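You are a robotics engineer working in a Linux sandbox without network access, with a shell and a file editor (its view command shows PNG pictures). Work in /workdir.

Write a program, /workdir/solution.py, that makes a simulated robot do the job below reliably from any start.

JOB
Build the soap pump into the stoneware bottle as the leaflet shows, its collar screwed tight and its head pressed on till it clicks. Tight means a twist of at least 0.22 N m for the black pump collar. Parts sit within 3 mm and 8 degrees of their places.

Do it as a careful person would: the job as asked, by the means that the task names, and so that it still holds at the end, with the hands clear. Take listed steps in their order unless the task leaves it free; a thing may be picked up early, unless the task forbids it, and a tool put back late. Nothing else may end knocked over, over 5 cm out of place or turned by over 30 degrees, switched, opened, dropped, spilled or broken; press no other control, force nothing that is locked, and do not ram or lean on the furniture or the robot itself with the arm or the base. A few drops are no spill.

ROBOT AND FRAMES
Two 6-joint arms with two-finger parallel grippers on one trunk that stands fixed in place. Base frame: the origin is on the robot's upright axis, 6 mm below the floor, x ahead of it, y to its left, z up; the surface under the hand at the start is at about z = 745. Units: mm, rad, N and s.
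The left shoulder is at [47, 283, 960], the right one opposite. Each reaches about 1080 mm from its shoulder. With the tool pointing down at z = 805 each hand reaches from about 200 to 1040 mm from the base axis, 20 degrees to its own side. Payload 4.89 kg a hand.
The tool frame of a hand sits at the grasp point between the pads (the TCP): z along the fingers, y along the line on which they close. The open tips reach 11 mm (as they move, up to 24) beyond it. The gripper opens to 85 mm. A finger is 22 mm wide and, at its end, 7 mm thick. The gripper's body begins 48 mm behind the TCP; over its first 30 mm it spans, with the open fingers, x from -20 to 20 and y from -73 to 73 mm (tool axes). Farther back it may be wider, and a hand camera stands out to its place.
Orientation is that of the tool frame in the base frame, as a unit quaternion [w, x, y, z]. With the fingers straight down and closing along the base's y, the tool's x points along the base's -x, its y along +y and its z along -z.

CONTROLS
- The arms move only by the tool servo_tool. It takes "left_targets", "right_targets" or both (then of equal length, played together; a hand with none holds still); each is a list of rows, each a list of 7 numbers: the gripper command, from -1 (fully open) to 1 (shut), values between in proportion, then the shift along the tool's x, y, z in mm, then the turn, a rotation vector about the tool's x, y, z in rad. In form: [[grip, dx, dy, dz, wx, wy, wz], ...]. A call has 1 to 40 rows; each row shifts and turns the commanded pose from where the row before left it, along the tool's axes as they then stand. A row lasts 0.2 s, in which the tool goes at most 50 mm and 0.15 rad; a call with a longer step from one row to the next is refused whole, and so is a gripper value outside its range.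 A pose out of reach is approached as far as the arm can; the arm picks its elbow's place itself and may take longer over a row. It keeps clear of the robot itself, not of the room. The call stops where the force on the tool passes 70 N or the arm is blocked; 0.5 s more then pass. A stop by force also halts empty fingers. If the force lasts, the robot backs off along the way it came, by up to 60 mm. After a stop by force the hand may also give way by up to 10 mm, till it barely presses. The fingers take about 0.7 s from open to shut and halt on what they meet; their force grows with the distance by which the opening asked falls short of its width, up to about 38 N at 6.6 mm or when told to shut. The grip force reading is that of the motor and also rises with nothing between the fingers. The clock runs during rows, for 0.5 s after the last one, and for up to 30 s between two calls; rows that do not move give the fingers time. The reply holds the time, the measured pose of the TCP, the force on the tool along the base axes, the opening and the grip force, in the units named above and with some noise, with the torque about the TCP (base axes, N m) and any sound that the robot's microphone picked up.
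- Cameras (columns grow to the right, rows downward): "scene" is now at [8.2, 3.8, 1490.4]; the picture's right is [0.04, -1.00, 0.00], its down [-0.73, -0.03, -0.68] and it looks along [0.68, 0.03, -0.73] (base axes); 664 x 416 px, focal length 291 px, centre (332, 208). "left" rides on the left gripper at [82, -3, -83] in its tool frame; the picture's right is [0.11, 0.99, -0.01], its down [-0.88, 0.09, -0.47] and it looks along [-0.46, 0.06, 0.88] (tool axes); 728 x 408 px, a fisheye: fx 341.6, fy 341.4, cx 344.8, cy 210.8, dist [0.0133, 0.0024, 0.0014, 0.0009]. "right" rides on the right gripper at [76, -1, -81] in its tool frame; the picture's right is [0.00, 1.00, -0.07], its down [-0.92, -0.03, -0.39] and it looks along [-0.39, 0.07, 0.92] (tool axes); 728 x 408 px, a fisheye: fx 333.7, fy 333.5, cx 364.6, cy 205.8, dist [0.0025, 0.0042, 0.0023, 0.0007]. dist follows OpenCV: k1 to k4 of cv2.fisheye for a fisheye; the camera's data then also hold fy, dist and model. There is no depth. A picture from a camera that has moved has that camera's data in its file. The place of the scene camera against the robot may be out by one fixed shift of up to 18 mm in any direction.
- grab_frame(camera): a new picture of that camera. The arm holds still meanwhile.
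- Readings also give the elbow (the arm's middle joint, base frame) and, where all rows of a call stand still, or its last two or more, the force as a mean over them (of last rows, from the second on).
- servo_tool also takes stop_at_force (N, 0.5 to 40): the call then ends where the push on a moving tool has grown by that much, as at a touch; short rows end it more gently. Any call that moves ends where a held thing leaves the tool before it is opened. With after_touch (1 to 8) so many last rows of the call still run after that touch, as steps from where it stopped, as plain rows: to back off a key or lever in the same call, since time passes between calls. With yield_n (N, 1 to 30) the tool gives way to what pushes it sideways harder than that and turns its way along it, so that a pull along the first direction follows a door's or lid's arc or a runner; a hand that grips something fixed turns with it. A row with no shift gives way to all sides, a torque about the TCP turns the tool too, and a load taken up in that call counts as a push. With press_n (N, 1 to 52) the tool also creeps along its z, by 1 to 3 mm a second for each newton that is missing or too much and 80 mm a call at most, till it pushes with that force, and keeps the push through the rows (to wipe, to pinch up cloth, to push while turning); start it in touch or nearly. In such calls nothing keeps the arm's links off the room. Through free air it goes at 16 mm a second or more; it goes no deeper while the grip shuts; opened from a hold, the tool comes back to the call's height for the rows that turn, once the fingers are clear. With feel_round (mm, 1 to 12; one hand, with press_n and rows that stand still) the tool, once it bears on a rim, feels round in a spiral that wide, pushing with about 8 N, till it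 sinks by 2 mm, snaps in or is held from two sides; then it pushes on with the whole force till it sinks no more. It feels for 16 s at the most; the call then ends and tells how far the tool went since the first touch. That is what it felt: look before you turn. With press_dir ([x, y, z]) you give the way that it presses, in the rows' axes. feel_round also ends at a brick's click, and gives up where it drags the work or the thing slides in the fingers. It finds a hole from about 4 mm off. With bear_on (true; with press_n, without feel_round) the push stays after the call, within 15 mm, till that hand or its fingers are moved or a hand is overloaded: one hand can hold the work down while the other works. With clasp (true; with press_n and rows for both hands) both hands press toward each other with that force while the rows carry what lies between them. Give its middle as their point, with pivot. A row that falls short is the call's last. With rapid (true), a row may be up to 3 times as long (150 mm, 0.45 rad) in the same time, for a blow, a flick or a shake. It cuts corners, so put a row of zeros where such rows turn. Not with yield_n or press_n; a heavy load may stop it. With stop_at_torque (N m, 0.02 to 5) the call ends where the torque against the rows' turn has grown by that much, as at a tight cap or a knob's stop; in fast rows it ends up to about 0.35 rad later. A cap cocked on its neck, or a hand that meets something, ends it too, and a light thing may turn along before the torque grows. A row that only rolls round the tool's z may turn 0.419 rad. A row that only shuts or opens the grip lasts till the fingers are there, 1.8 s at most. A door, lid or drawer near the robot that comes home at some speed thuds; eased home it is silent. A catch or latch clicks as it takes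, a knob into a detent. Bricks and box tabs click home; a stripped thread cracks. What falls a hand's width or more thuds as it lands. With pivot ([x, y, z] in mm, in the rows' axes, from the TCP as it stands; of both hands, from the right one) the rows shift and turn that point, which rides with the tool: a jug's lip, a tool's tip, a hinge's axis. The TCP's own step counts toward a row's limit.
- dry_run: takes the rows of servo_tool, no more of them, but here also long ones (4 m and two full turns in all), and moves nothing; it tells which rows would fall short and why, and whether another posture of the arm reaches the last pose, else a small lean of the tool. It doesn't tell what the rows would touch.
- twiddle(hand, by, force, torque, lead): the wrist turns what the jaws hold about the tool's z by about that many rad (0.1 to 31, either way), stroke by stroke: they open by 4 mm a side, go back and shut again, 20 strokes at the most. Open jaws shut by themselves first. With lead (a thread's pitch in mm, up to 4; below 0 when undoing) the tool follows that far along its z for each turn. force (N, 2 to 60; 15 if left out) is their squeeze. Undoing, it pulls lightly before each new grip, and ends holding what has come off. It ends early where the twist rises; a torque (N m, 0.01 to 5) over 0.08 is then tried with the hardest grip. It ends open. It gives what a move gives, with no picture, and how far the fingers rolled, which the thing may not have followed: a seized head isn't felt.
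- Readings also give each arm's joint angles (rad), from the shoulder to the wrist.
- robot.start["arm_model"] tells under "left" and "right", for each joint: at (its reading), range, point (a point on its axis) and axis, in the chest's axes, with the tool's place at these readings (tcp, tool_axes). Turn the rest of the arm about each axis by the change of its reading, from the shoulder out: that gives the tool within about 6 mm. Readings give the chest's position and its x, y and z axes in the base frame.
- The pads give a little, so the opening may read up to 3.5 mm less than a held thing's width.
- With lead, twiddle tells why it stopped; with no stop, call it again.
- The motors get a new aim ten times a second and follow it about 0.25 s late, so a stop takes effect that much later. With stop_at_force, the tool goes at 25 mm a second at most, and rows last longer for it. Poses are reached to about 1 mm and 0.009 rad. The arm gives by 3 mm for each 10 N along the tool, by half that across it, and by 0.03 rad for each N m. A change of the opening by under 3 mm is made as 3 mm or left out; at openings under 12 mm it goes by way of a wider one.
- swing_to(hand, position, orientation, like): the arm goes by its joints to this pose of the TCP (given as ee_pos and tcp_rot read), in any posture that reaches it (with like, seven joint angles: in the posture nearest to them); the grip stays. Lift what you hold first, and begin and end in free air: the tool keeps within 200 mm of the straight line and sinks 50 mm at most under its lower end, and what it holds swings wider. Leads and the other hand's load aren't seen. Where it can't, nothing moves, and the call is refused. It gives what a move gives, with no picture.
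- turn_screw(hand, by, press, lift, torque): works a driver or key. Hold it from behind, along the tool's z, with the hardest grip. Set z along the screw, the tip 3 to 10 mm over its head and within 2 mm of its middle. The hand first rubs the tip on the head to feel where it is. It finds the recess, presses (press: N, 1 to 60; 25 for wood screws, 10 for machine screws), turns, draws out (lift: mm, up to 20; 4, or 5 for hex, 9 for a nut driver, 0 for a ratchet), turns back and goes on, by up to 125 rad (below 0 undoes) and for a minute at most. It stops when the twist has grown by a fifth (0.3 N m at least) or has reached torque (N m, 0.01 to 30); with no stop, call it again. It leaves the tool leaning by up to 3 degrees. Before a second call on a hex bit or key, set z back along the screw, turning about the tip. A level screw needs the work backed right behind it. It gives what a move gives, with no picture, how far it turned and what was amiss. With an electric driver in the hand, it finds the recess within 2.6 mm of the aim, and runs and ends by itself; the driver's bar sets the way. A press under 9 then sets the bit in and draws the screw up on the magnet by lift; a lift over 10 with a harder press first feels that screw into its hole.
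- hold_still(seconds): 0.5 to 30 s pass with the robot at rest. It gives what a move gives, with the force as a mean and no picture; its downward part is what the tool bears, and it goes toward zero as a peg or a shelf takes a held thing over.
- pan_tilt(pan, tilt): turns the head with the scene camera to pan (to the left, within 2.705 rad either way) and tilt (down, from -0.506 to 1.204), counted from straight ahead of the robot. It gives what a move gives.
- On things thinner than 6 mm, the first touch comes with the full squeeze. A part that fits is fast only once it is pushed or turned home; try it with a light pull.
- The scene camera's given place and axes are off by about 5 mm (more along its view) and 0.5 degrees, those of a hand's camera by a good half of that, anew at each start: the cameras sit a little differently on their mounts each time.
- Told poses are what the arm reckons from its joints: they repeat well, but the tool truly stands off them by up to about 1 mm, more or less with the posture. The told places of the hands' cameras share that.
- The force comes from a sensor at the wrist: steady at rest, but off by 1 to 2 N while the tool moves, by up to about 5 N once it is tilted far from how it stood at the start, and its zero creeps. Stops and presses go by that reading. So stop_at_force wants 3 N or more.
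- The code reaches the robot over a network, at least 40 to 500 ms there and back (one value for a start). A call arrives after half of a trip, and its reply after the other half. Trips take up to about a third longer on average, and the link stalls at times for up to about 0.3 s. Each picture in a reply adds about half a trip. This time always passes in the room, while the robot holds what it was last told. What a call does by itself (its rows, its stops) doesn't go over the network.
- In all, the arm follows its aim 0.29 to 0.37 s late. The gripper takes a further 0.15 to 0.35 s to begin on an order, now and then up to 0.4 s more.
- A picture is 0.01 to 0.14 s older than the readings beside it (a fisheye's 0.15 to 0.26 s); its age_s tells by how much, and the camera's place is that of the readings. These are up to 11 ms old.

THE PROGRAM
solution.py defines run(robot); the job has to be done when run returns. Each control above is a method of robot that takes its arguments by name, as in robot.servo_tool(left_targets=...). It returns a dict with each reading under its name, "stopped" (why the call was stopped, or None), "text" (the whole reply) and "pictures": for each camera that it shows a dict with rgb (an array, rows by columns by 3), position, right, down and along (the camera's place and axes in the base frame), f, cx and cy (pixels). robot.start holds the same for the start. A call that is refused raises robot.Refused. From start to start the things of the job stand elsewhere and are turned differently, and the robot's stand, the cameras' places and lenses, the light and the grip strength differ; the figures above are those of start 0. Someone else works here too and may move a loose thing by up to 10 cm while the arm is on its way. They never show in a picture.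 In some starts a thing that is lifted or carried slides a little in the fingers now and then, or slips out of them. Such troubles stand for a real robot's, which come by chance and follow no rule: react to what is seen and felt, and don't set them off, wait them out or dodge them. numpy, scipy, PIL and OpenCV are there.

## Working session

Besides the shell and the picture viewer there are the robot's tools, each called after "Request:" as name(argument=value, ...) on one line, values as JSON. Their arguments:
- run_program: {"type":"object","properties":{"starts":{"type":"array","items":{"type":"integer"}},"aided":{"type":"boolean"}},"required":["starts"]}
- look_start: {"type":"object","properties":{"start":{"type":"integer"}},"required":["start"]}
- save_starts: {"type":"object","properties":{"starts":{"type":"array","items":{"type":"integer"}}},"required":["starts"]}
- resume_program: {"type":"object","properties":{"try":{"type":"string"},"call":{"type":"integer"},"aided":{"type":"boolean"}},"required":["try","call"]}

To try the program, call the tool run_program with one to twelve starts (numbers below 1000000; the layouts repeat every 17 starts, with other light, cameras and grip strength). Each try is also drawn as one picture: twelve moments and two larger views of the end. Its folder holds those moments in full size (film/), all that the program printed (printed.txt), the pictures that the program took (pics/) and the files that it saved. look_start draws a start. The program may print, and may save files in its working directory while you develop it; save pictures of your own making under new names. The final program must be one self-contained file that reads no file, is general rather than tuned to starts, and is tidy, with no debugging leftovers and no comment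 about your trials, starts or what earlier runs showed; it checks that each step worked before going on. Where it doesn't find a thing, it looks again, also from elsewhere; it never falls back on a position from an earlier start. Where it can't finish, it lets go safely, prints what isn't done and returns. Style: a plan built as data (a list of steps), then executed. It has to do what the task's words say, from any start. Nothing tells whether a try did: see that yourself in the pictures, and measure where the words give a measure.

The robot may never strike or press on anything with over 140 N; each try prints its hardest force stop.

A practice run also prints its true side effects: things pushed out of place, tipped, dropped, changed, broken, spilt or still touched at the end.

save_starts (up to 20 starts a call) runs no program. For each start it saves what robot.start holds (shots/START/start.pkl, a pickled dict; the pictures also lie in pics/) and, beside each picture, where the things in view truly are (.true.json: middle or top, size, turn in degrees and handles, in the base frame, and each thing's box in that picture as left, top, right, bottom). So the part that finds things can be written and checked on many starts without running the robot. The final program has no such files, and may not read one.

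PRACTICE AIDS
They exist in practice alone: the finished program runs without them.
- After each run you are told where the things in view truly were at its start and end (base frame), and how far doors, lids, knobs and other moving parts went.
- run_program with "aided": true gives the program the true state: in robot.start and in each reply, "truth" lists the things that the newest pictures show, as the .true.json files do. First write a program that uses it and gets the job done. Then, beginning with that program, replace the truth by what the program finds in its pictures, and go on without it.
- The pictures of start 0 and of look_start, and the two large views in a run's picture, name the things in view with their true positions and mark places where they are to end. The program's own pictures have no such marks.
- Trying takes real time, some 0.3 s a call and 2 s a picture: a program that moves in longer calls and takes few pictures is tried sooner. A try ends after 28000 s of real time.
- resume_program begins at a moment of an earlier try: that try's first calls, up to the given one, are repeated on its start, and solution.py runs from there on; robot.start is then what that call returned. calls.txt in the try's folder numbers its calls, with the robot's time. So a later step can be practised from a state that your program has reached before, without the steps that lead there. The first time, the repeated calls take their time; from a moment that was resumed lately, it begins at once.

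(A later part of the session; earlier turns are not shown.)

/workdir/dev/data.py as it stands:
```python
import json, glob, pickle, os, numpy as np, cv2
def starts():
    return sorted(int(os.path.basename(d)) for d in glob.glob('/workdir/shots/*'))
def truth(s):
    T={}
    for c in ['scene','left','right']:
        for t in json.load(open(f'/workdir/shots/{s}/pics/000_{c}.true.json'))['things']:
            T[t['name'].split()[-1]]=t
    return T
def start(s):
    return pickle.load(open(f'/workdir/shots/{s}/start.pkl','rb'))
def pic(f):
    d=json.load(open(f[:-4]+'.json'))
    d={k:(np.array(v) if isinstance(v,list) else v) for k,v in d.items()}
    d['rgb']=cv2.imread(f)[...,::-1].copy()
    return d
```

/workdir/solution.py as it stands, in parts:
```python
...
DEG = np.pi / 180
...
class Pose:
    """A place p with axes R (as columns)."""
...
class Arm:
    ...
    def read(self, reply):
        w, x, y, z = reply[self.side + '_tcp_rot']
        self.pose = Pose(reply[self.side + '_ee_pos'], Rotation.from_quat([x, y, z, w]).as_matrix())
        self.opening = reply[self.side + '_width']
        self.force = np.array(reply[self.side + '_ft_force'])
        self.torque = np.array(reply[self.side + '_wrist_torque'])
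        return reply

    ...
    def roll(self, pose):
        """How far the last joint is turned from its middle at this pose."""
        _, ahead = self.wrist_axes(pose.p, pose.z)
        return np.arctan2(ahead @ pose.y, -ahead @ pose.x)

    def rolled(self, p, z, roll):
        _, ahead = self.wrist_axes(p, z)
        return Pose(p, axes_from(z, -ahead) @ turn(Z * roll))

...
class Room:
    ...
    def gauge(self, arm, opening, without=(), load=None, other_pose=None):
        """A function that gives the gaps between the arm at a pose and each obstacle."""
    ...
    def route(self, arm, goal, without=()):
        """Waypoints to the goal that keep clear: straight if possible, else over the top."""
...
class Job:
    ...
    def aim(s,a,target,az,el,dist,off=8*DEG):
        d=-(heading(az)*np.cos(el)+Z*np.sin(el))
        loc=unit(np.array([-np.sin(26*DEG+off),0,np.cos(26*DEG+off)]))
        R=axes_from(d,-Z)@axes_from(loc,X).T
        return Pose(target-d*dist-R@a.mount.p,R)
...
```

Request:
run_program(starts=[5], aided=true)

```text
start 5: the program crashed; ended at 93 s after 61 calls; force stops 0; side effects: none; picture: runs/018_start5/film.png
truly, at the start (base frame, mm): red neck seal middle [572.0, -138.0, 760.0], turned -76.0 degrees; white pump chamber middle [821.0, 79.0, 764.0], turned -64.0 degrees; steel valve ball middle [638.0, 110.0, 772.0], turned -98.0 degrees; pump spring middle [650.0, -202.0, 768.0], turned -143.0 degrees; blue piston middle [747.0, 139.0, 783.0], turned 43.0 degrees; yellow lock sleeve middle [505.0, -161.0, 754.0], turned 74.0 degrees; black pump collar middle [806.0, -159.0, 769.0], turned 84.0 degrees; black pump head middle [532.0, -297.0, 766.0], turned -174.0 degrees; stoneware bottle middle [642.0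, -77.0, 822.0], turned -98.0 degrees; pump parts board middle [695.0, -84.0, 778.0], turned -98.0 degrees
truly, at the end (base frame, mm): red neck seal middle [643.0, -77.0, 887.0], turned -12.0 degrees; white pump chamber middle [643.0, -77.0, 837.0], turned 28.0 degrees; steel valve ball middle [638.0, 110.0, 772.0], turned -98.0 degrees; pump spring middle [650.0, -202.0, 768.0], turned -143.0 degrees; blue piston middle [747.0, 139.0, 783.0], turned 43.0 degrees; yellow lock sleeve middle [505.0, -161.0, 754.0], turned 74.0 degrees; black pump collar middle [806.0, -159.0, 769.0], turned 84.0 degrees; black pump head middle [532.0, -297.0, 766.0], turned -174.0 degrees; stoneware bottle middle [642.0, -77.0, 822.0], turned -98.0 degrees; pump parts board middle [695.0, -84.0, 778.0], turned -98.0 degrees; pump leaflet middle [963.0, -70.0, 879.0], turned -97.0 degrees
seal grasp 0.0 (np.float64(6.78232092200808), np.float64(19.43039890660808))
seal width 16.0 nominal 35.028 44.9
   > None | 
lifted 16.0
travel True
obs 200 85 18 True
over seal [  0.   0. 150.] tilt 0 yaw -12.0 [145. 155.] bottle [642.0, -77.0, 822.0] -98.0 0
over seal [  0.   0. 148.] tilt 0 yaw -12.0 [143. 153.] bottle [642.0, -77.0, 822.0] -98.0 0
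down False 10.600000000000023 [-0.2  0.1  0.3]
down seal [  0.   0. 137.] tilt 0 yaw -12.0 [132. 142.] bottle [642.0, -77.0, 822.0] -98.0 0
released seal [  0.   0. 137.] tilt 0 yaw -12.0 [132. 142.] bottle [642.0, -77.0, 822.0] -98.0 0
touch 142.81428522772694 [642.3 -76.3 921.7]
press 45 z [643.  -75.9 915.7] [-7.  -5.3 44.8] 20.8
   > None | 
pressed seal [  1.   1. 133.] tilt 0 yaw -12.0 [128. 138.] bottle [642.0, -77.0, 822.0] -98.0 0
tamped seal [  1.   0. 132.] tilt 0 yaw -12.0 [127. 137.] bottle [642.0, -77.0, 822.0] -98.0 0
chamber grasp -42.0 (np.float64(1.3155198551490361), np.float64(16.52195145404486))
chamber width 32.8 nominal 33.082 45.1
   > None | 
lifted 32.8
travel True
obs 185 100 18 True
over chamber [  1.   0. 216.] tilt 1 yaw 19.0 [150. 282.] bottle [642.0, -77.0, 822.0] -98.0 0
over chamber [  1.   0. 154.] tilt 1 yaw 19.0 [ 88. 220.] bottle [642.0, -77.0, 822.0] -98.0 0
down False 34.0 [ 2.  -1.6 -0.9]
down chamber [  0.   0. 118.] tilt 2 yaw 19.0 [ 52. 184.] bottle [642.0, -77.0, 822.0] -98.0 0
released chamber [ 1.  0. 82.] tilt 0 yaw 28.0 [ 16. 148.] bottle [642.0, -77.0, 822.0] -98.0 0
Traceback (most recent call last):
  File "solution.py", line 495, in run
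    try: main(s)
         ~~~~^^^
  File "solution.py", line 512, in main
    s.park(R); B=s.room.poses['bottle']; s.room.travel(L,s.aim(L,B.p+Z*148,120*DEG,88*DEG,150)); s.look(L,'inside empty')
                                         ~~~~~~~~~~~~~^^^^^^^^^^^^^^^^^^^^^^^^^^^^^^^^^^^^^^^^^
  File "solution.py", line 397, in travel
    raise Trouble(f'no free way for the {arm.side} arm')
<run_path>.Trouble: no free way for the left arm
```

```bash
cd /workdir; d=$(ls -d runs/* | tail -1); tail -22 $d/calls.txt | tr '\n' ';'; grep -E '^(down|released|obs)' $d/printed.txt | head -16 | cut -c1-80
```

```text
40 53.4 s servo_tool;41 55.6 s servo_tool;42 55.7 s grab_frame;43 57.5 s servo_tool;44 58.4 s servo_tool;45 59.9 s servo_tool;46 66.6 s servo_tool;47 68.1 s servo_tool;48 71.7 s servo_tool;49 71.8 s grab_frame;50 72.0 s grab_frame;51 76.0 s servo_tool;52 76.1 s grab_frame;53 76.3 s grab_frame;54 77.5 s servo_tool;55 86.1 s servo_tool;56 86.2 s grab_frame;57 87.8 s servo_tool;58 88.7 s servo_tool;59 88.8 s grab_frame;60 89.0 s grab_frame;61 92.6 s servo_tool;obs 200 85 18 True
down False 10.600000000000023 [-0.2  0.1  0.3]
down seal [  0.   0. 137.] tilt 0 yaw -12.0 [132. 142.] bottle [642.0, -77.0, 82
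released seal [  0.   0. 137.] tilt 0 yaw -12.0 [132. 142.] bottle [642.0, -77.0
obs 185 100 18 True
down False 34.0 [ 2.  -1.6 -0.9]
down chamber [  0.   0. 118.] tilt 2 yaw 19.0 [ 52. 184.] bottle [642.0, -77.0, 
released chamber [ 1.  0. 82.] tilt 0 yaw 28.0 [ 16. 148.] bottle [642.0, -77.0,
```

```bash
cd /workdir && cat > dev/t1.py <<'EOF'
import sys,pickle; sys.path.insert(0,'dev')
exec(open('solution.py').read())
import data
log=pickle.load(open('runs/018_start5/log.pkl','rb'))
class F:
    start=data.start(5)
    def grab_frame(s,camera): return dict(pictures=s.start['pictures'],truth=log[-1]['truth'])
s=Job(F()); L,R=s.arms
L.pose=Pose(*log[-1]['hands']['left'][:2]); L.opening=44.8; R.pose=R.rolled(np.array([520,-400,1080.]),-Z,0)
B=s.room.poses['bottle']; G=s.aim(L,B.p+Z*148,120*DEG,88*DEG,150)
g=s.room.gauge(L,44.8); print(g(L.pose),g(G),L.roll(G),L.roll(L.pose))
import time; t=time.time(); print(s.room.route(L,G),time.time()-t)
EOF
python3 dev/t1.py
```

```text
[40. 40. 40. 40. 40. 40. 40. 40. 40. 40. 40. 40. 40. 40. 40. 40. 40. 40.
 40. 40. 40. 40. 40. 40. 40. 40. 40. 40. 40. 40. 40. 40. 40. 40. 40. 40.
 40. 40. 40.] [-inf -inf -inf -inf -inf -inf -inf -inf -inf -inf -inf -inf -inf -inf
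 -inf -inf -inf -inf -inf -inf -inf -inf -inf -inf -inf -inf -inf -inf
 -inf -inf -inf -inf -inf -inf -inf -inf -inf -inf -inf] 0.3735953014303473 0.6208528303631022
None 0.003481149673461914
```

```bash
cd /workdir && sed -i "s/s.park(R); B=s.room.poses\['bottle'\]; s.room.travel(L,s.aim(L,B.p+Z\*148,120\*DEG,88\*DEG,150)); s.look(L/s.park(L); B=s.room.poses['bottle']; s.room.travel(R,s.aim(R,B.p+Z*148,-120*DEG,88*DEG,150)); s.look(R/" dev/main1.py; grep -v -E "fetch\('(seal|chamber)" dev/main1.py > dev/main2.py; cat src/[a-d]_*.py dev/exp1.py dev/main2.py > solution.py
```

```text
(no output)
```

Request:
resume_program(try="018_start5", call=58, aided=true)

```text
start 5: the program ran to its end; ended at 348 s after 127 calls; force stops 0; side effects: none; picture: runs/019_start5/film.png
truly, at the start (base frame, mm): red neck seal middle [572.0, -138.0, 760.0], turned -76.0 degrees; white pump chamber middle [821.0, 79.0, 764.0], turned -64.0 degrees; steel valve ball middle [638.0, 110.0, 772.0], turned -98.0 degrees; pump spring middle [650.0, -202.0, 768.0], turned -143.0 degrees; blue piston middle [747.0, 139.0, 783.0], turned 43.0 degrees; yellow lock sleeve middle [505.0, -161.0, 754.0], turned 74.0 degrees; black pump collar middle [806.0, -159.0, 769.0], turned 84.0 degrees; black pump head middle [532.0, -297.0, 766.0], turned -174.0 degrees; stoneware bottle middle [642.0, -77.0, 822.0], turned -98.0 degrees; pump parts board middle [695.0, -84.0, 778.0], turned -98.0 degrees
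truly, at the end (base frame, mm): blue piston middle [642.0, -75.0, 910.0], turned -107.0 degrees; yellow lock sleeve middle [505.0, -161.0, 754.0], turned 74.0 degrees; black pump collar middle [642.0, -75.0, 898.0], turned -92.0 degrees; black pump head middle [532.0, -297.0, 766.0], turned -174.0 degrees; stoneware bottle middle [642.0, -75.0, 822.0], turned -107.0 degrees; pump parts board middle [695.0, -84.0, 778.0], turned -98.0 degrees; pump leaflet middle [963.0, -70.0, 879.0], turned -97.0 degrees
.8  0.6 14.7] 10.4
   > None | 
press 15 z [642.8 -75.9 944. ] [-2.1 -0.8 16. ] 10.4
   > None | 
pressed piston [  1.   0. 155.] tilt 0 yaw -98.0 [127. 184.] bottle [642.0, -77.0, 822.0] -98.0 0
released piston [  1.   0. 155.] tilt 0 yaw -98.0 [127. 184.] bottle [642.0, -77.0, 822.0] -98.0 0
collar grasp 0.0 (np.float64(9.029786645604258), np.float64(34.02978664560426))
collar width 43.5 nominal 43.785 44.5
   > None | 
lifted 43.5
travel True
obs 215 100 18 True
over collar [  0.  -1. 209.] tilt 0 yaw 134.0 [195. 224.] bottle [642.0, -77.0, 822.0] -98.0 0
over collar [  0.   0. 207.] tilt 0 yaw 134.0 [192. 222.] bottle [642.0, -77.0, 822.0] -98.0 0
down False 61.799999999999955 [-0.9 -0.2  0.4]
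down collar [  0.   0. 145.] tilt 0 yaw 134.0 [131. 160.] bottle [643.0, -77.0, 822.0] -98.0 0
press 5 z [642.9 -75.9 914.2] [-1.5 -0.9  4.5] 43.5
   > None | 
press 12 z [643.  -75.9 914.1] [-3.3 -1.5 12.8] 43.5
   > None | 
pressed collar [  0.   0. 145.] tilt 0 yaw 134.0 [130. 160.] bottle [643.0, -77.0, 822.0] -98.0 0
roll -0.8007100183147944
-0.40 -0.1 [-0.3 -0.6  4.2] [0.02 0.07 0.05] None
-0.01 -0.3 [ 0.  -0.5  6.9] [-0.05  0.2   0.03] None
0.40 -0.5 [ 1.1 -0.2  4.3] [-0.03  0.02  0.05] None
0.80 -0.6 [ 1.3 -1.2  4.8] [-0.01  0.06  0.05] None
1.19 -1.1 [-1.1 -3.5  5.2] [-0.06  0.21  0.1 ] None
1.59 -1.2 [-1.2 -1.9  7.3] [-0.07  0.29  0.04] None
2.00 -1.4 [-0.2 -1.1  4.4] [0.12 0.07 0.03] None
2.07 -1.3 [ 0.6 -1.1  0.1] [ 0.06 -0.02  0.06] stopped in row 2 (right hand): the torque grew by the amount asked; the commanded pose is now the measured one
 collar [ -1.   1. 144.] tilt 1 yaw -31.0 [129. 159.] bottle [643.0, -76.0, 822.0] -96.0 0
   > the twist at the wrist rose to the torque asked for | fingers rolled: 0.017 strokes: 2 stopped: the twist at the wrist rose to the torque asked for
-0.5 2.1136078950566284 64.3 294.1
 collar [  0.   0. 144.] tilt 0 yaw -34.0 [129. 158.] bottle [644.0, -75.0, 822.0] -93.0 0
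   > the twist at the wrist rose to the torque asked for | fingers rolled: 0.017 strokes: 2 stopped: the twist at the wrist rose to the torque asked for
0.5 2.1648575525318545 64.3 308.1
 collar [  0.   0. 144.] tilt 0 yaw -38.0 [129. 158.] bottle [644.0, -73.0, 822.0] -88.0 0
   > the twist at the wrist rose to the torque asked for | fingers rolled: 0.541 strokes: 3 stopped: the twist at the wrist rose to the torque asked for
2.0 2.192088849232125 85.1 347.5
 collar [  0.   0. 143.] tilt 0 yaw -92.0 [129. 158.] bottle [642.0, -75.0, 822.0] -107.0 0
```

```bash
cd /workdir; d=$(ls -d runs/* | tail -1); tail -22 $d/calls.txt | tr '\n' ';'
```

```text
164 252.2 s grab_frame;165 261.1 s servo_tool;166 267.4 s servo_tool;167 267.5 s grab_frame;168 269.5 s servo_tool;169 271.5 s servo_tool;170 271.6 s grab_frame;171 272.8 s servo_tool;172 274.0 s servo_tool;173 275.1 s servo_tool;174 276.2 s servo_tool;175 277.4 s servo_tool;176 278.5 s servo_tool;177 279.7 s servo_tool;178 280.7 s servo_tool;179 280.8 s grab_frame;180 294.1 s twiddle;181 294.2 s grab_frame;182 308.1 s twiddle;183 308.2 s grab_frame;184 347.5 s twiddle;185 347.6 s grab_frame;
```

```bash
cd /workdir && ls && ls src dev runs && wc -l src/* dev/*.py && cat src/a_geometry.py src/b_shapes.py
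```

```text
dev
pics
runs
shots
solution.py
src
start0
dev:
data.py
exp1.py
geo.py
lib0.py
m.png
m2.png
main1.py
main2.py
mont.py
sc0.png
sc1.png
sc2.png
showlog.py
t1.py

runs:
002_start4
003_start4
006_start6
007_start5
008_start5
009_start22
010_start22
010_start39
011_start39
012_start39
013_start39
014_start39
015_start5
016_start5
017_start5
018_start5
019_start5

src:
a_geometry.py
b_shapes.py
c_arm.py
d_room.py
  112 src/a_geometry.py
   49 src/b_shapes.py
  154 src/c_arm.py
   86 src/d_room.py
   16 dev/data.py
  106 dev/exp1.py
   26 dev/geo.py
   50 dev/lib0.py
   19 dev/main1.py
   17 dev/main2.py
   14 dev/mont.py
   10 dev/showlog.py
   12 dev/t1.py
  671 total
"""Build the soap pump into the stoneware bottle, as its leaflet shows.

Units are mm, rad and N, and places are in the base frame unless said otherwise.
"""
from dataclasses import dataclass
from itertools import product

import cv2
import numpy as np
from scipy.optimize import least_squares
from scipy.spatial.transform import Rotation

# ---------------------------------------------------------------- geometry

X, Y, Z = np.eye(3)
DEG = np.pi / 180


def norm(v):
    return np.linalg.norm(v, axis=-1)


def unit(v):
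    v = np.asarray(v, float)
    return v / np.maximum(norm(v), 1e-12)[..., None]


def turn(vector):
    """The rotation matrix of a rotation vector."""
    return cv2.Rodrigues(np.asarray(vector, float))[0]


def turn_vector(matrix):
    return Rotation.from_matrix(matrix).as_rotvec()


def angle_between(a, b):
    return np.arctan2(norm(np.cross(a, b)), np.dot(a, b))


def turn_onto(a, b):
    """The least rotation that takes direction a to direction b."""
    return turn(unit(np.cross(a, b)) * angle_between(a, b))


def wrap(angle):
    return (angle + np.pi) % (2 * np.pi) - np.pi


def azimuth(v):
    return np.arctan2(v[1], v[0])


def heading(angle):
    return np.stack([np.cos(angle), np.sin(angle), np.zeros_like(angle)], -1)


def axes_from(z, x):
    """Axes with the given z, and with their x as near to the given one as it can be."""
    z = unit(z)
    y = np.cross(z, x)
    if norm(y) < 1e-6:
        y = np.cross(z, np.eye(3)[np.argmin(abs(z))])
    y = unit(y)
    return np.column_stack([np.cross(y, z), y, z])


class Pose:
    """A place p with axes R (as columns)."""

    def __init__(self, p=(0, 0, 0), R=np.eye(3)):
        self.p, self.R = np.array(p, float), np.array(R, float)
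        self.x, self.y, self.z = self.R.T

    def __matmul__(self, other):
        return Pose(self.outward(other.p), self.R @ other.R)

    def inverse(self):
        return Pose(-self.p @ self.R, self.R.T)

    def outward(self, points):
        return np.asarray(points) @ self.R.T + self.p

    def inward(self, points):
        return (np.asarray(points) - self.p) @ self.R

    def shifted(self, by):
        return Pose(self.p + by, self.R)

    def nudged(self, change):
        """Shifted by change[:3] and turned by change[3:], both in its own axes."""
        return self @ Pose(change[:3], turn(change[3:]))


@dataclass
class Block:
    """A box whose upright edges are rounded; with the full radius it is a cylinder."""
    pose: Pose
    half: tuple
    radius: float = 0.0

    def distance(self, points):
        q = abs(self.pose.inward(points)) - self.half
        a, b, up = q[..., 0] + self.radius, q[..., 1] + self.radius, q[..., 2]
        side = np.hypot(a.clip(0), b.clip(0)) + np.maximum(a, b).clip(max=0) - self.radius
        return np.hypot(side.clip(0), up.clip(0)) + np.maximum(side, up).clip(max=0)


def cylinder(pose, low, high, radius):
    return Block(pose @ Pose(Z * (low + high) / 2), (radius, radius, (high - low) / 2), radius)


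# ---------------------------------------------------------------- the parts' shapes
# A part's frame sits in the middle of its foot, with z up its axis as it is built in.
# Sizes are nominal: their common scale is measured on the bottle.

@dataclass
class Shape:
    outline: tuple       # (height, radius) up the outside
    bore: tuple          # (height, radius) up the inside


SHAPES = {
    'bottle': Shape(((120, 18.3), (137, 19), (138, 18)), ((0, 13.6), (136, 13.6), (138, 15))),
    'seal': Shape(((0, 13.2), (7, 13.2), (7, 18), (10, 18)), ((0, 11.2), (10, 11.2))),
    'chamber': Shape(((0, 3.4), (72, 3.4), (82, 10.8), (124, 10.8), (124, 17), (127, 17), (127, 12), (135, 12)), ((85, 9), (135, 9))),
    'ball': Shape(tuple((5.5 - 5.5 * np.cos(a), 5.5 * np.sin(a)) for a in np.linspace(0.1, np.pi - 0.1, 9)), ()),
    'spring': Shape(((0, 8.2), (28, 8.2)), ((0, 7), (28, 7))),
    'piston': Shape(((0, 8.5), (12, 8.5), (12, 5.6), (58, 5.6)), ((12, 3), (58, 3))),
    'collar': Shape(((0, 22.5), (20, 22.5), (20, 16.5), (30, 16.5)), ((0, 19.5), (18, 19.5), (18, 6.2), (30, 6.2))),
    'sleeve': Shape(((0, 10.5), (16, 10.5)), ((0, 6), (16, 6))),
    'head': Shape(((0, 8.5), (14, 8.5), (14, 15), (24, 15)), ((0, 5.8), (12, 5.8))),
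}
NOZZLE = ((14, 0, 19), (42, 0, 18), (47, 0, 13))


def blocks_of(name, pose, scale):
    """Blocks that together hold a part."""
    outline = np.array(SHAPES[name].outline) * scale
    if name == 'ball':
        return [cylinder(pose, 0, outline[-1, 0], outline[:, 1].max())]
    blocks = [cylinder(pose, a[0], b[0], max(a[1], b[1]))
              for a, b in zip(outline, outline[1:]) if b[0] > a[0]]
    if name == 'bottle':
        blocks.append(Block(pose @ Pose(Z * 60 * scale), np.array([29, 29, 60]) * scale, 10 * scale))
    if name == 'head':
        blocks.append(Block(pose @ Pose(np.array([32, 0, 16]) * scale), np.array([18, 3.5, 6]) * scale))
    return blocks


def points_of(name, scale):
    """Points spread over a part, in its own frame."""
    outline = np.array(SHAPES[name].outline)
    ring = heading(np.arange(12) * 30 * DEG)
    points = [ring * r + Z * h for a, b in zip(outline, outline[1:])
              for h, r in np.linspace(a, b, int(abs(b[0] - a[0]) / 14) + 2)]
    if name == 'head':
        points.append(np.array(NOZZLE))
    return np.vstack(points) * scale
```

```bash
cd /workdir && cat src/c_arm.py src/d_room.py
```

```text
# ---------------------------------------------------------------- the arms

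FULL_OPENING = 85.0
PAD_HALF_WIDTH = 11.0


class Trouble(Exception):
    """A step did not work out."""


def tip_reach(opening):
    """How far the finger tips stand beyond the TCP: they swing on links of 57 mm."""
    return np.sqrt(57.2 ** 2 - (opening / 2 - 5.5) ** 2) - 33.0


def hand_boxes(opening):
    """Boxes (low corner, high corner) in the tool frame that hold the gripper and its camera."""
    tip, y = tip_reach(opening), opening / 2
    finger = np.array([
        [(-PAD_HALF_WIDTH, y, tip - 38), (PAD_HALF_WIDTH, y + 7.5, tip)],
        [(-8, y + 7.5, tip - 38), (8, y + 13.5, tip - 6)],
        [(-19.5, y - 1, tip - 55), (19.5, y + 16, tip - 37)],
        [(-15, y + 16, tip - 62), (15, y + 34, tip - 42)],
        [(-20, min(y - 1, 30), -96), (20, 66 + opening / 12, tip - 55)]])
    mirrored = np.sort(finger * (1, -1, 1), axis=1)
    body = np.array([
        [(-20, -36, -100), (20, 36, -47)],
        [(-56, -19, -122), (-28, 19, -82)],
        [(36, -18, -128), (101, 18, -82)]])
    return np.vstack([finger, mirrored, body])


def box_points(box, spacing):
    """Points on the faces of a box."""
    counts = np.ceil((box[1] - box[0]) / spacing).astype(int) + 1
    grid = np.stack(np.meshgrid(*[np.linspace(0, 1, n) for n in counts]), -1).reshape(-1, 3)
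    return box[0] + grid[((grid == 0) | (grid == 1)).any(1)] * (box[1] - box[0])


def hand_points(opening):
    return np.vstack([box_points(box, 6 if box[0, 2] > -30 else 14) for box in hand_boxes(opening)])


class Arm:
    """One arm: its readings, its reach and its moves."""

    def __init__(self, robot, side):
        self.robot, self.side = robot, side
        start = robot.start
        chest = Pose(start['chest position'], np.transpose(start['chest axes']))
        model = start['arm_model'][side]
        base, shoulder, _, elbow, wrist1, wrist2, _ = chest.outward(model['point'])
        across, flange_axis = chest.R @ model['axis'][1], chest.R @ model['axis'][6]
        tcp = chest.outward(model['tcp'])
        self.base = base
        self.offsets = [(q - base) @ across for q in (shoulder, elbow, wrist2)]
        self.upper = norm(np.cross(elbow - shoulder, across))
        self.fore = norm(np.cross(wrist1 - elbow, across))
        self.wrist = norm(np.cross(tcp - wrist2, flange_axis))
        self.tool = abs((tcp - wrist2) @ flange_axis)
        self.roll_limit = model['range'][6][1] - 0.1
        self.read(start)
        self.asked_opening = min(self.opening, FULL_OPENING)
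        self.load = np.zeros((0, 3))      # points of what it holds, in the tool frame

    def read(self, reply):
        w, x, y, z = reply[self.side + '_tcp_rot']
        self.pose = Pose(reply[self.side + '_ee_pos'], Rotation.from_quat([x, y, z, w]).as_matrix())
        self.opening = reply[self.side + '_width']
        self.force = np.array(reply[self.side + '_ft_force'])
        self.torque = np.array(reply[self.side + '_wrist_torque'])
        return reply

    # -- reach

    def wrist_axes(self, p, z):
        """For the TCP at p with the fingers along z: the elbow's axis, the middle wrist joint's."""
        out = p - self.tool * z - self.base
        swing = azimuth(out) - np.arcsin(np.clip(self.offsets[2] / norm(out[:2]), -1, 1))
        across = heading(swing + np.pi / 2)
        return across, unit(np.cross(z, across))

    def roll(self, pose):
        """How far the last joint is turned from its middle at this pose."""
        _, ahead = self.wrist_axes(pose.p, pose.z)
        return np.arctan2(ahead @ pose.y, -ahead @ pose.x)

    def rolled(self, p, z, roll):
        _, ahead = self.wrist_axes(p, z)
        return Pose(p, axes_from(z, -ahead) @ turn(Z * roll))

    def links(self, pose):
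        """Spheres (x, y, z, radius) that hold the arm at this pose; None if it can't get there."""
        across, ahead = self.wrist_axes(pose.p, pose.z)
        wrist3 = pose.p - self.tool * pose.z
        wrist2 = wrist3 - self.wrist * ahead
        span = wrist2 - self.offsets[2] * across - self.base
        length = norm(span)
        if not 220 < length < self.upper + self.fore - 8 or abs(across @ pose.z) > 0.88:
            return None
        bend = np.arccos((self.upper ** 2 + length ** 2 - self.fore ** 2) / (2 * self.upper * length))
        elbow = self.base + turn(-bend * across) @ span * self.upper / length
        inner, outer = self.offsets[0] * across, self.offsets[1] * across
        wrist1 = self.base + span + outer
        capsules = [(pose.p - 125 * pose.z, wrist3 - 25 * pose.z, 41),
                    (wrist3, wrist2 - 25 * ahead, 47),
                    (wrist2, wrist1 - 25 * unit(inner), 48),
                    (wrist1, elbow + outer, 50),
                    (elbow + outer, elbow + inner, 72),
                    (elbow + inner, self.base + inner, 65)]
        return np.array([(*c, r) for a, b, r in capsules
                         for c in np.linspace(a, b, int(norm(b - a) / (0.7 * r)) + 2)])

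    def reaches(self, pose):
        return self.links(pose) is not None and abs(self.roll(pose)) < self.roll_limit

    def between(self, a, b, step, turn_step):
        """Poses from a (left out) to b that keep the last joint within its range."""
        roll_a, roll_b = self.roll(a), self.roll(b)
        lean = unit(np.cross(a.z, b.z)) * angle_between(a.z, b.z)
        count = max(1, int(np.ceil(norm(b.p - a.p) / step)))
        while True:
            poses = [self.rolled(a.p + t * (b.p - a.p), turn(t * lean) @ a.z, roll_a + t * (roll_b - roll_a))
                     for t in np.linspace(0, 1, count + 1)]
            most = max(norm(turn_vector(u.R.T @ v.R)) for u, v in zip(poses, poses[1:]))
            if most <= turn_step:
                return poses[1:]
            count = int(count * most / turn_step) + 1

    # -- moves

    def servo(self, steps, **options):
        grip = 1 - 2 * self.asked_opening / FULL_OPENING
        rows = [[float(v) for v in (grip, *step)] for step in steps]
        return self.read(self.robot.servo_tool(**{self.side + '_targets': rows}, **options))

    def follow(self, waypoints, step=35.0, turn_step=0.14, **options):
        """Go through the waypoints. Returns whether the arm got there without a stop."""
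        poses = [self.pose]
        for waypoint in waypoints:
            poses += self.between(poses[-1], waypoint, step, turn_step)
        changes = [a.inverse() @ b for a, b in zip(poses, poses[1:])]
        steps = [(*c.p, *turn_vector(c.R)) for c in changes]
        return not any(self.servo(steps[i:i + 40], **options)['stopped'] for i in range(0, len(steps), 40))

    def feel(self, goal, force=4.0, step=1.5):
        """Go slowly toward the goal until a touch. Returns whether the arm got there."""
        return self.follow([goal], step=step, stop_at_force=force)

    def set_jaws(self, opening):
        self.asked_opening = float(np.clip(opening, 0, FULL_OPENING))
        self.servo(np.zeros((2, 6)))


# ---------------------------------------------------------------- the room, and ways through it

FAR = 40.0            # gaps wider than this aren't told apart
TRAVEL_GAP = 24.0


class Room:
    """What is known of the things on the table, and where an arm can go among them."""

    def __init__(self, arms):
        self.arms = arms
        self.scale = 1.0
        self.table_z = None
        self.board = None
        self.furniture = []       # blocks: the table, the board with its pegs, the leaflet
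        self.poses = {}           # the parts that stand or lie somewhere, by name

    def other(self, arm):
        return self.arms[arm is self.arms[0]]

    def blocks(self, without=()):
        return self.furniture + [block for name, pose in self.poses.items() if name not in without
                                 for block in blocks_of(name, pose, self.scale)]

    def gauge(self, arm, opening, without=(), load=None, other_pose=None):
        """A function that gives the gaps between the arm at a pose and each obstacle."""
        blocks = self.blocks(without)
        points = np.vstack([hand_points(opening), arm.load if load is None else load])
        spread = norm(points + 50 * Z).max()
        other = self.other(arm)
        other_pose = other_pose or other.pose
        other_links = other.links(other_pose)
        blocks += [Block(other_pose @ Pose(box.mean(0)), (box[1] - box[0]) / 2 + 5)
                   for box in hand_boxes(other.opening)]
        blocks.append(cylinder(other_pose, -300, -95, 48))

        def gaps(pose):
            least = np.full(len(blocks) + 1, FAR)
            links = arm.links(pose)
            if links is None or abs(arm.roll(pose)) > arm.roll_limit + 0.02:
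                return least - np.inf
            if other_links is not None:
                apart = norm(links[:, None, :3] - other_links[:, :3]) - links[:, 3:] - other_links[:, 3]
                least[-1] = min(FAR, apart.min() - 15)
            hand = pose.outward(points)
            centres = np.vstack([links[:, :3], pose.p - 50 * pose.z])
            for i, block in enumerate(blocks):
                away = block.distance(centres)
                least[i] = min(FAR, (away[:-1] - links[:, 3]).min())
                if away[-1] - spread < least[i]:
                    least[i] = min(least[i], block.distance(hand).min())
            return least
        return gaps

    def route(self, arm, goal, without=()):
        """Waypoints to the goal that keep clear: straight if possible, else over the top."""
        gaps = self.gauge(arm, arm.opening, without)
        start = arm.pose
        at_start, at_goal = gaps(start).clip(-10), gaps(goal)
        if at_goal.min() < 1:
            return None

        def clear(pose, widening):
            wanted = np.minimum(at_start + widening * norm(pose.p - start.p),
                                at_goal + widening * norm(pose.p - goal.p))
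            return (gaps(pose) >= wanted.clip(max=TRAVEL_GAP) - 1).all()

        routes = [[goal]]
        for rise, back in product((0, 50, 110, 180, 260), (0, 70, 160)):
            level = min(max(start.p[2], goal.p[2]) + rise, self.table_z + 440)
            routes.append([Pose([*(end.p - back * unit(end.p - arm.base))[:2], max(level, end.p[2])], end.R)
                           for end in (start, goal)] + [goal])
        for widening, waypoints in product((0.25, 0.06, 0), routes):
            if all(clear(pose, widening) for a, b in zip([start] + waypoints, waypoints)
                   for pose in arm.between(a, b, 15, 0.15)):
                return waypoints
        return None

    def travel(self, arm, goal, without=()):
        waypoints = self.route(arm, goal, without)
        if waypoints is None:
            raise Trouble(f'no free way for the {arm.side} arm')
        arrived = arm.follow(waypoints, step=25 if len(arm.load) else 40)
        return arrived and norm(arm.pose.p - goal.p) < 6
```

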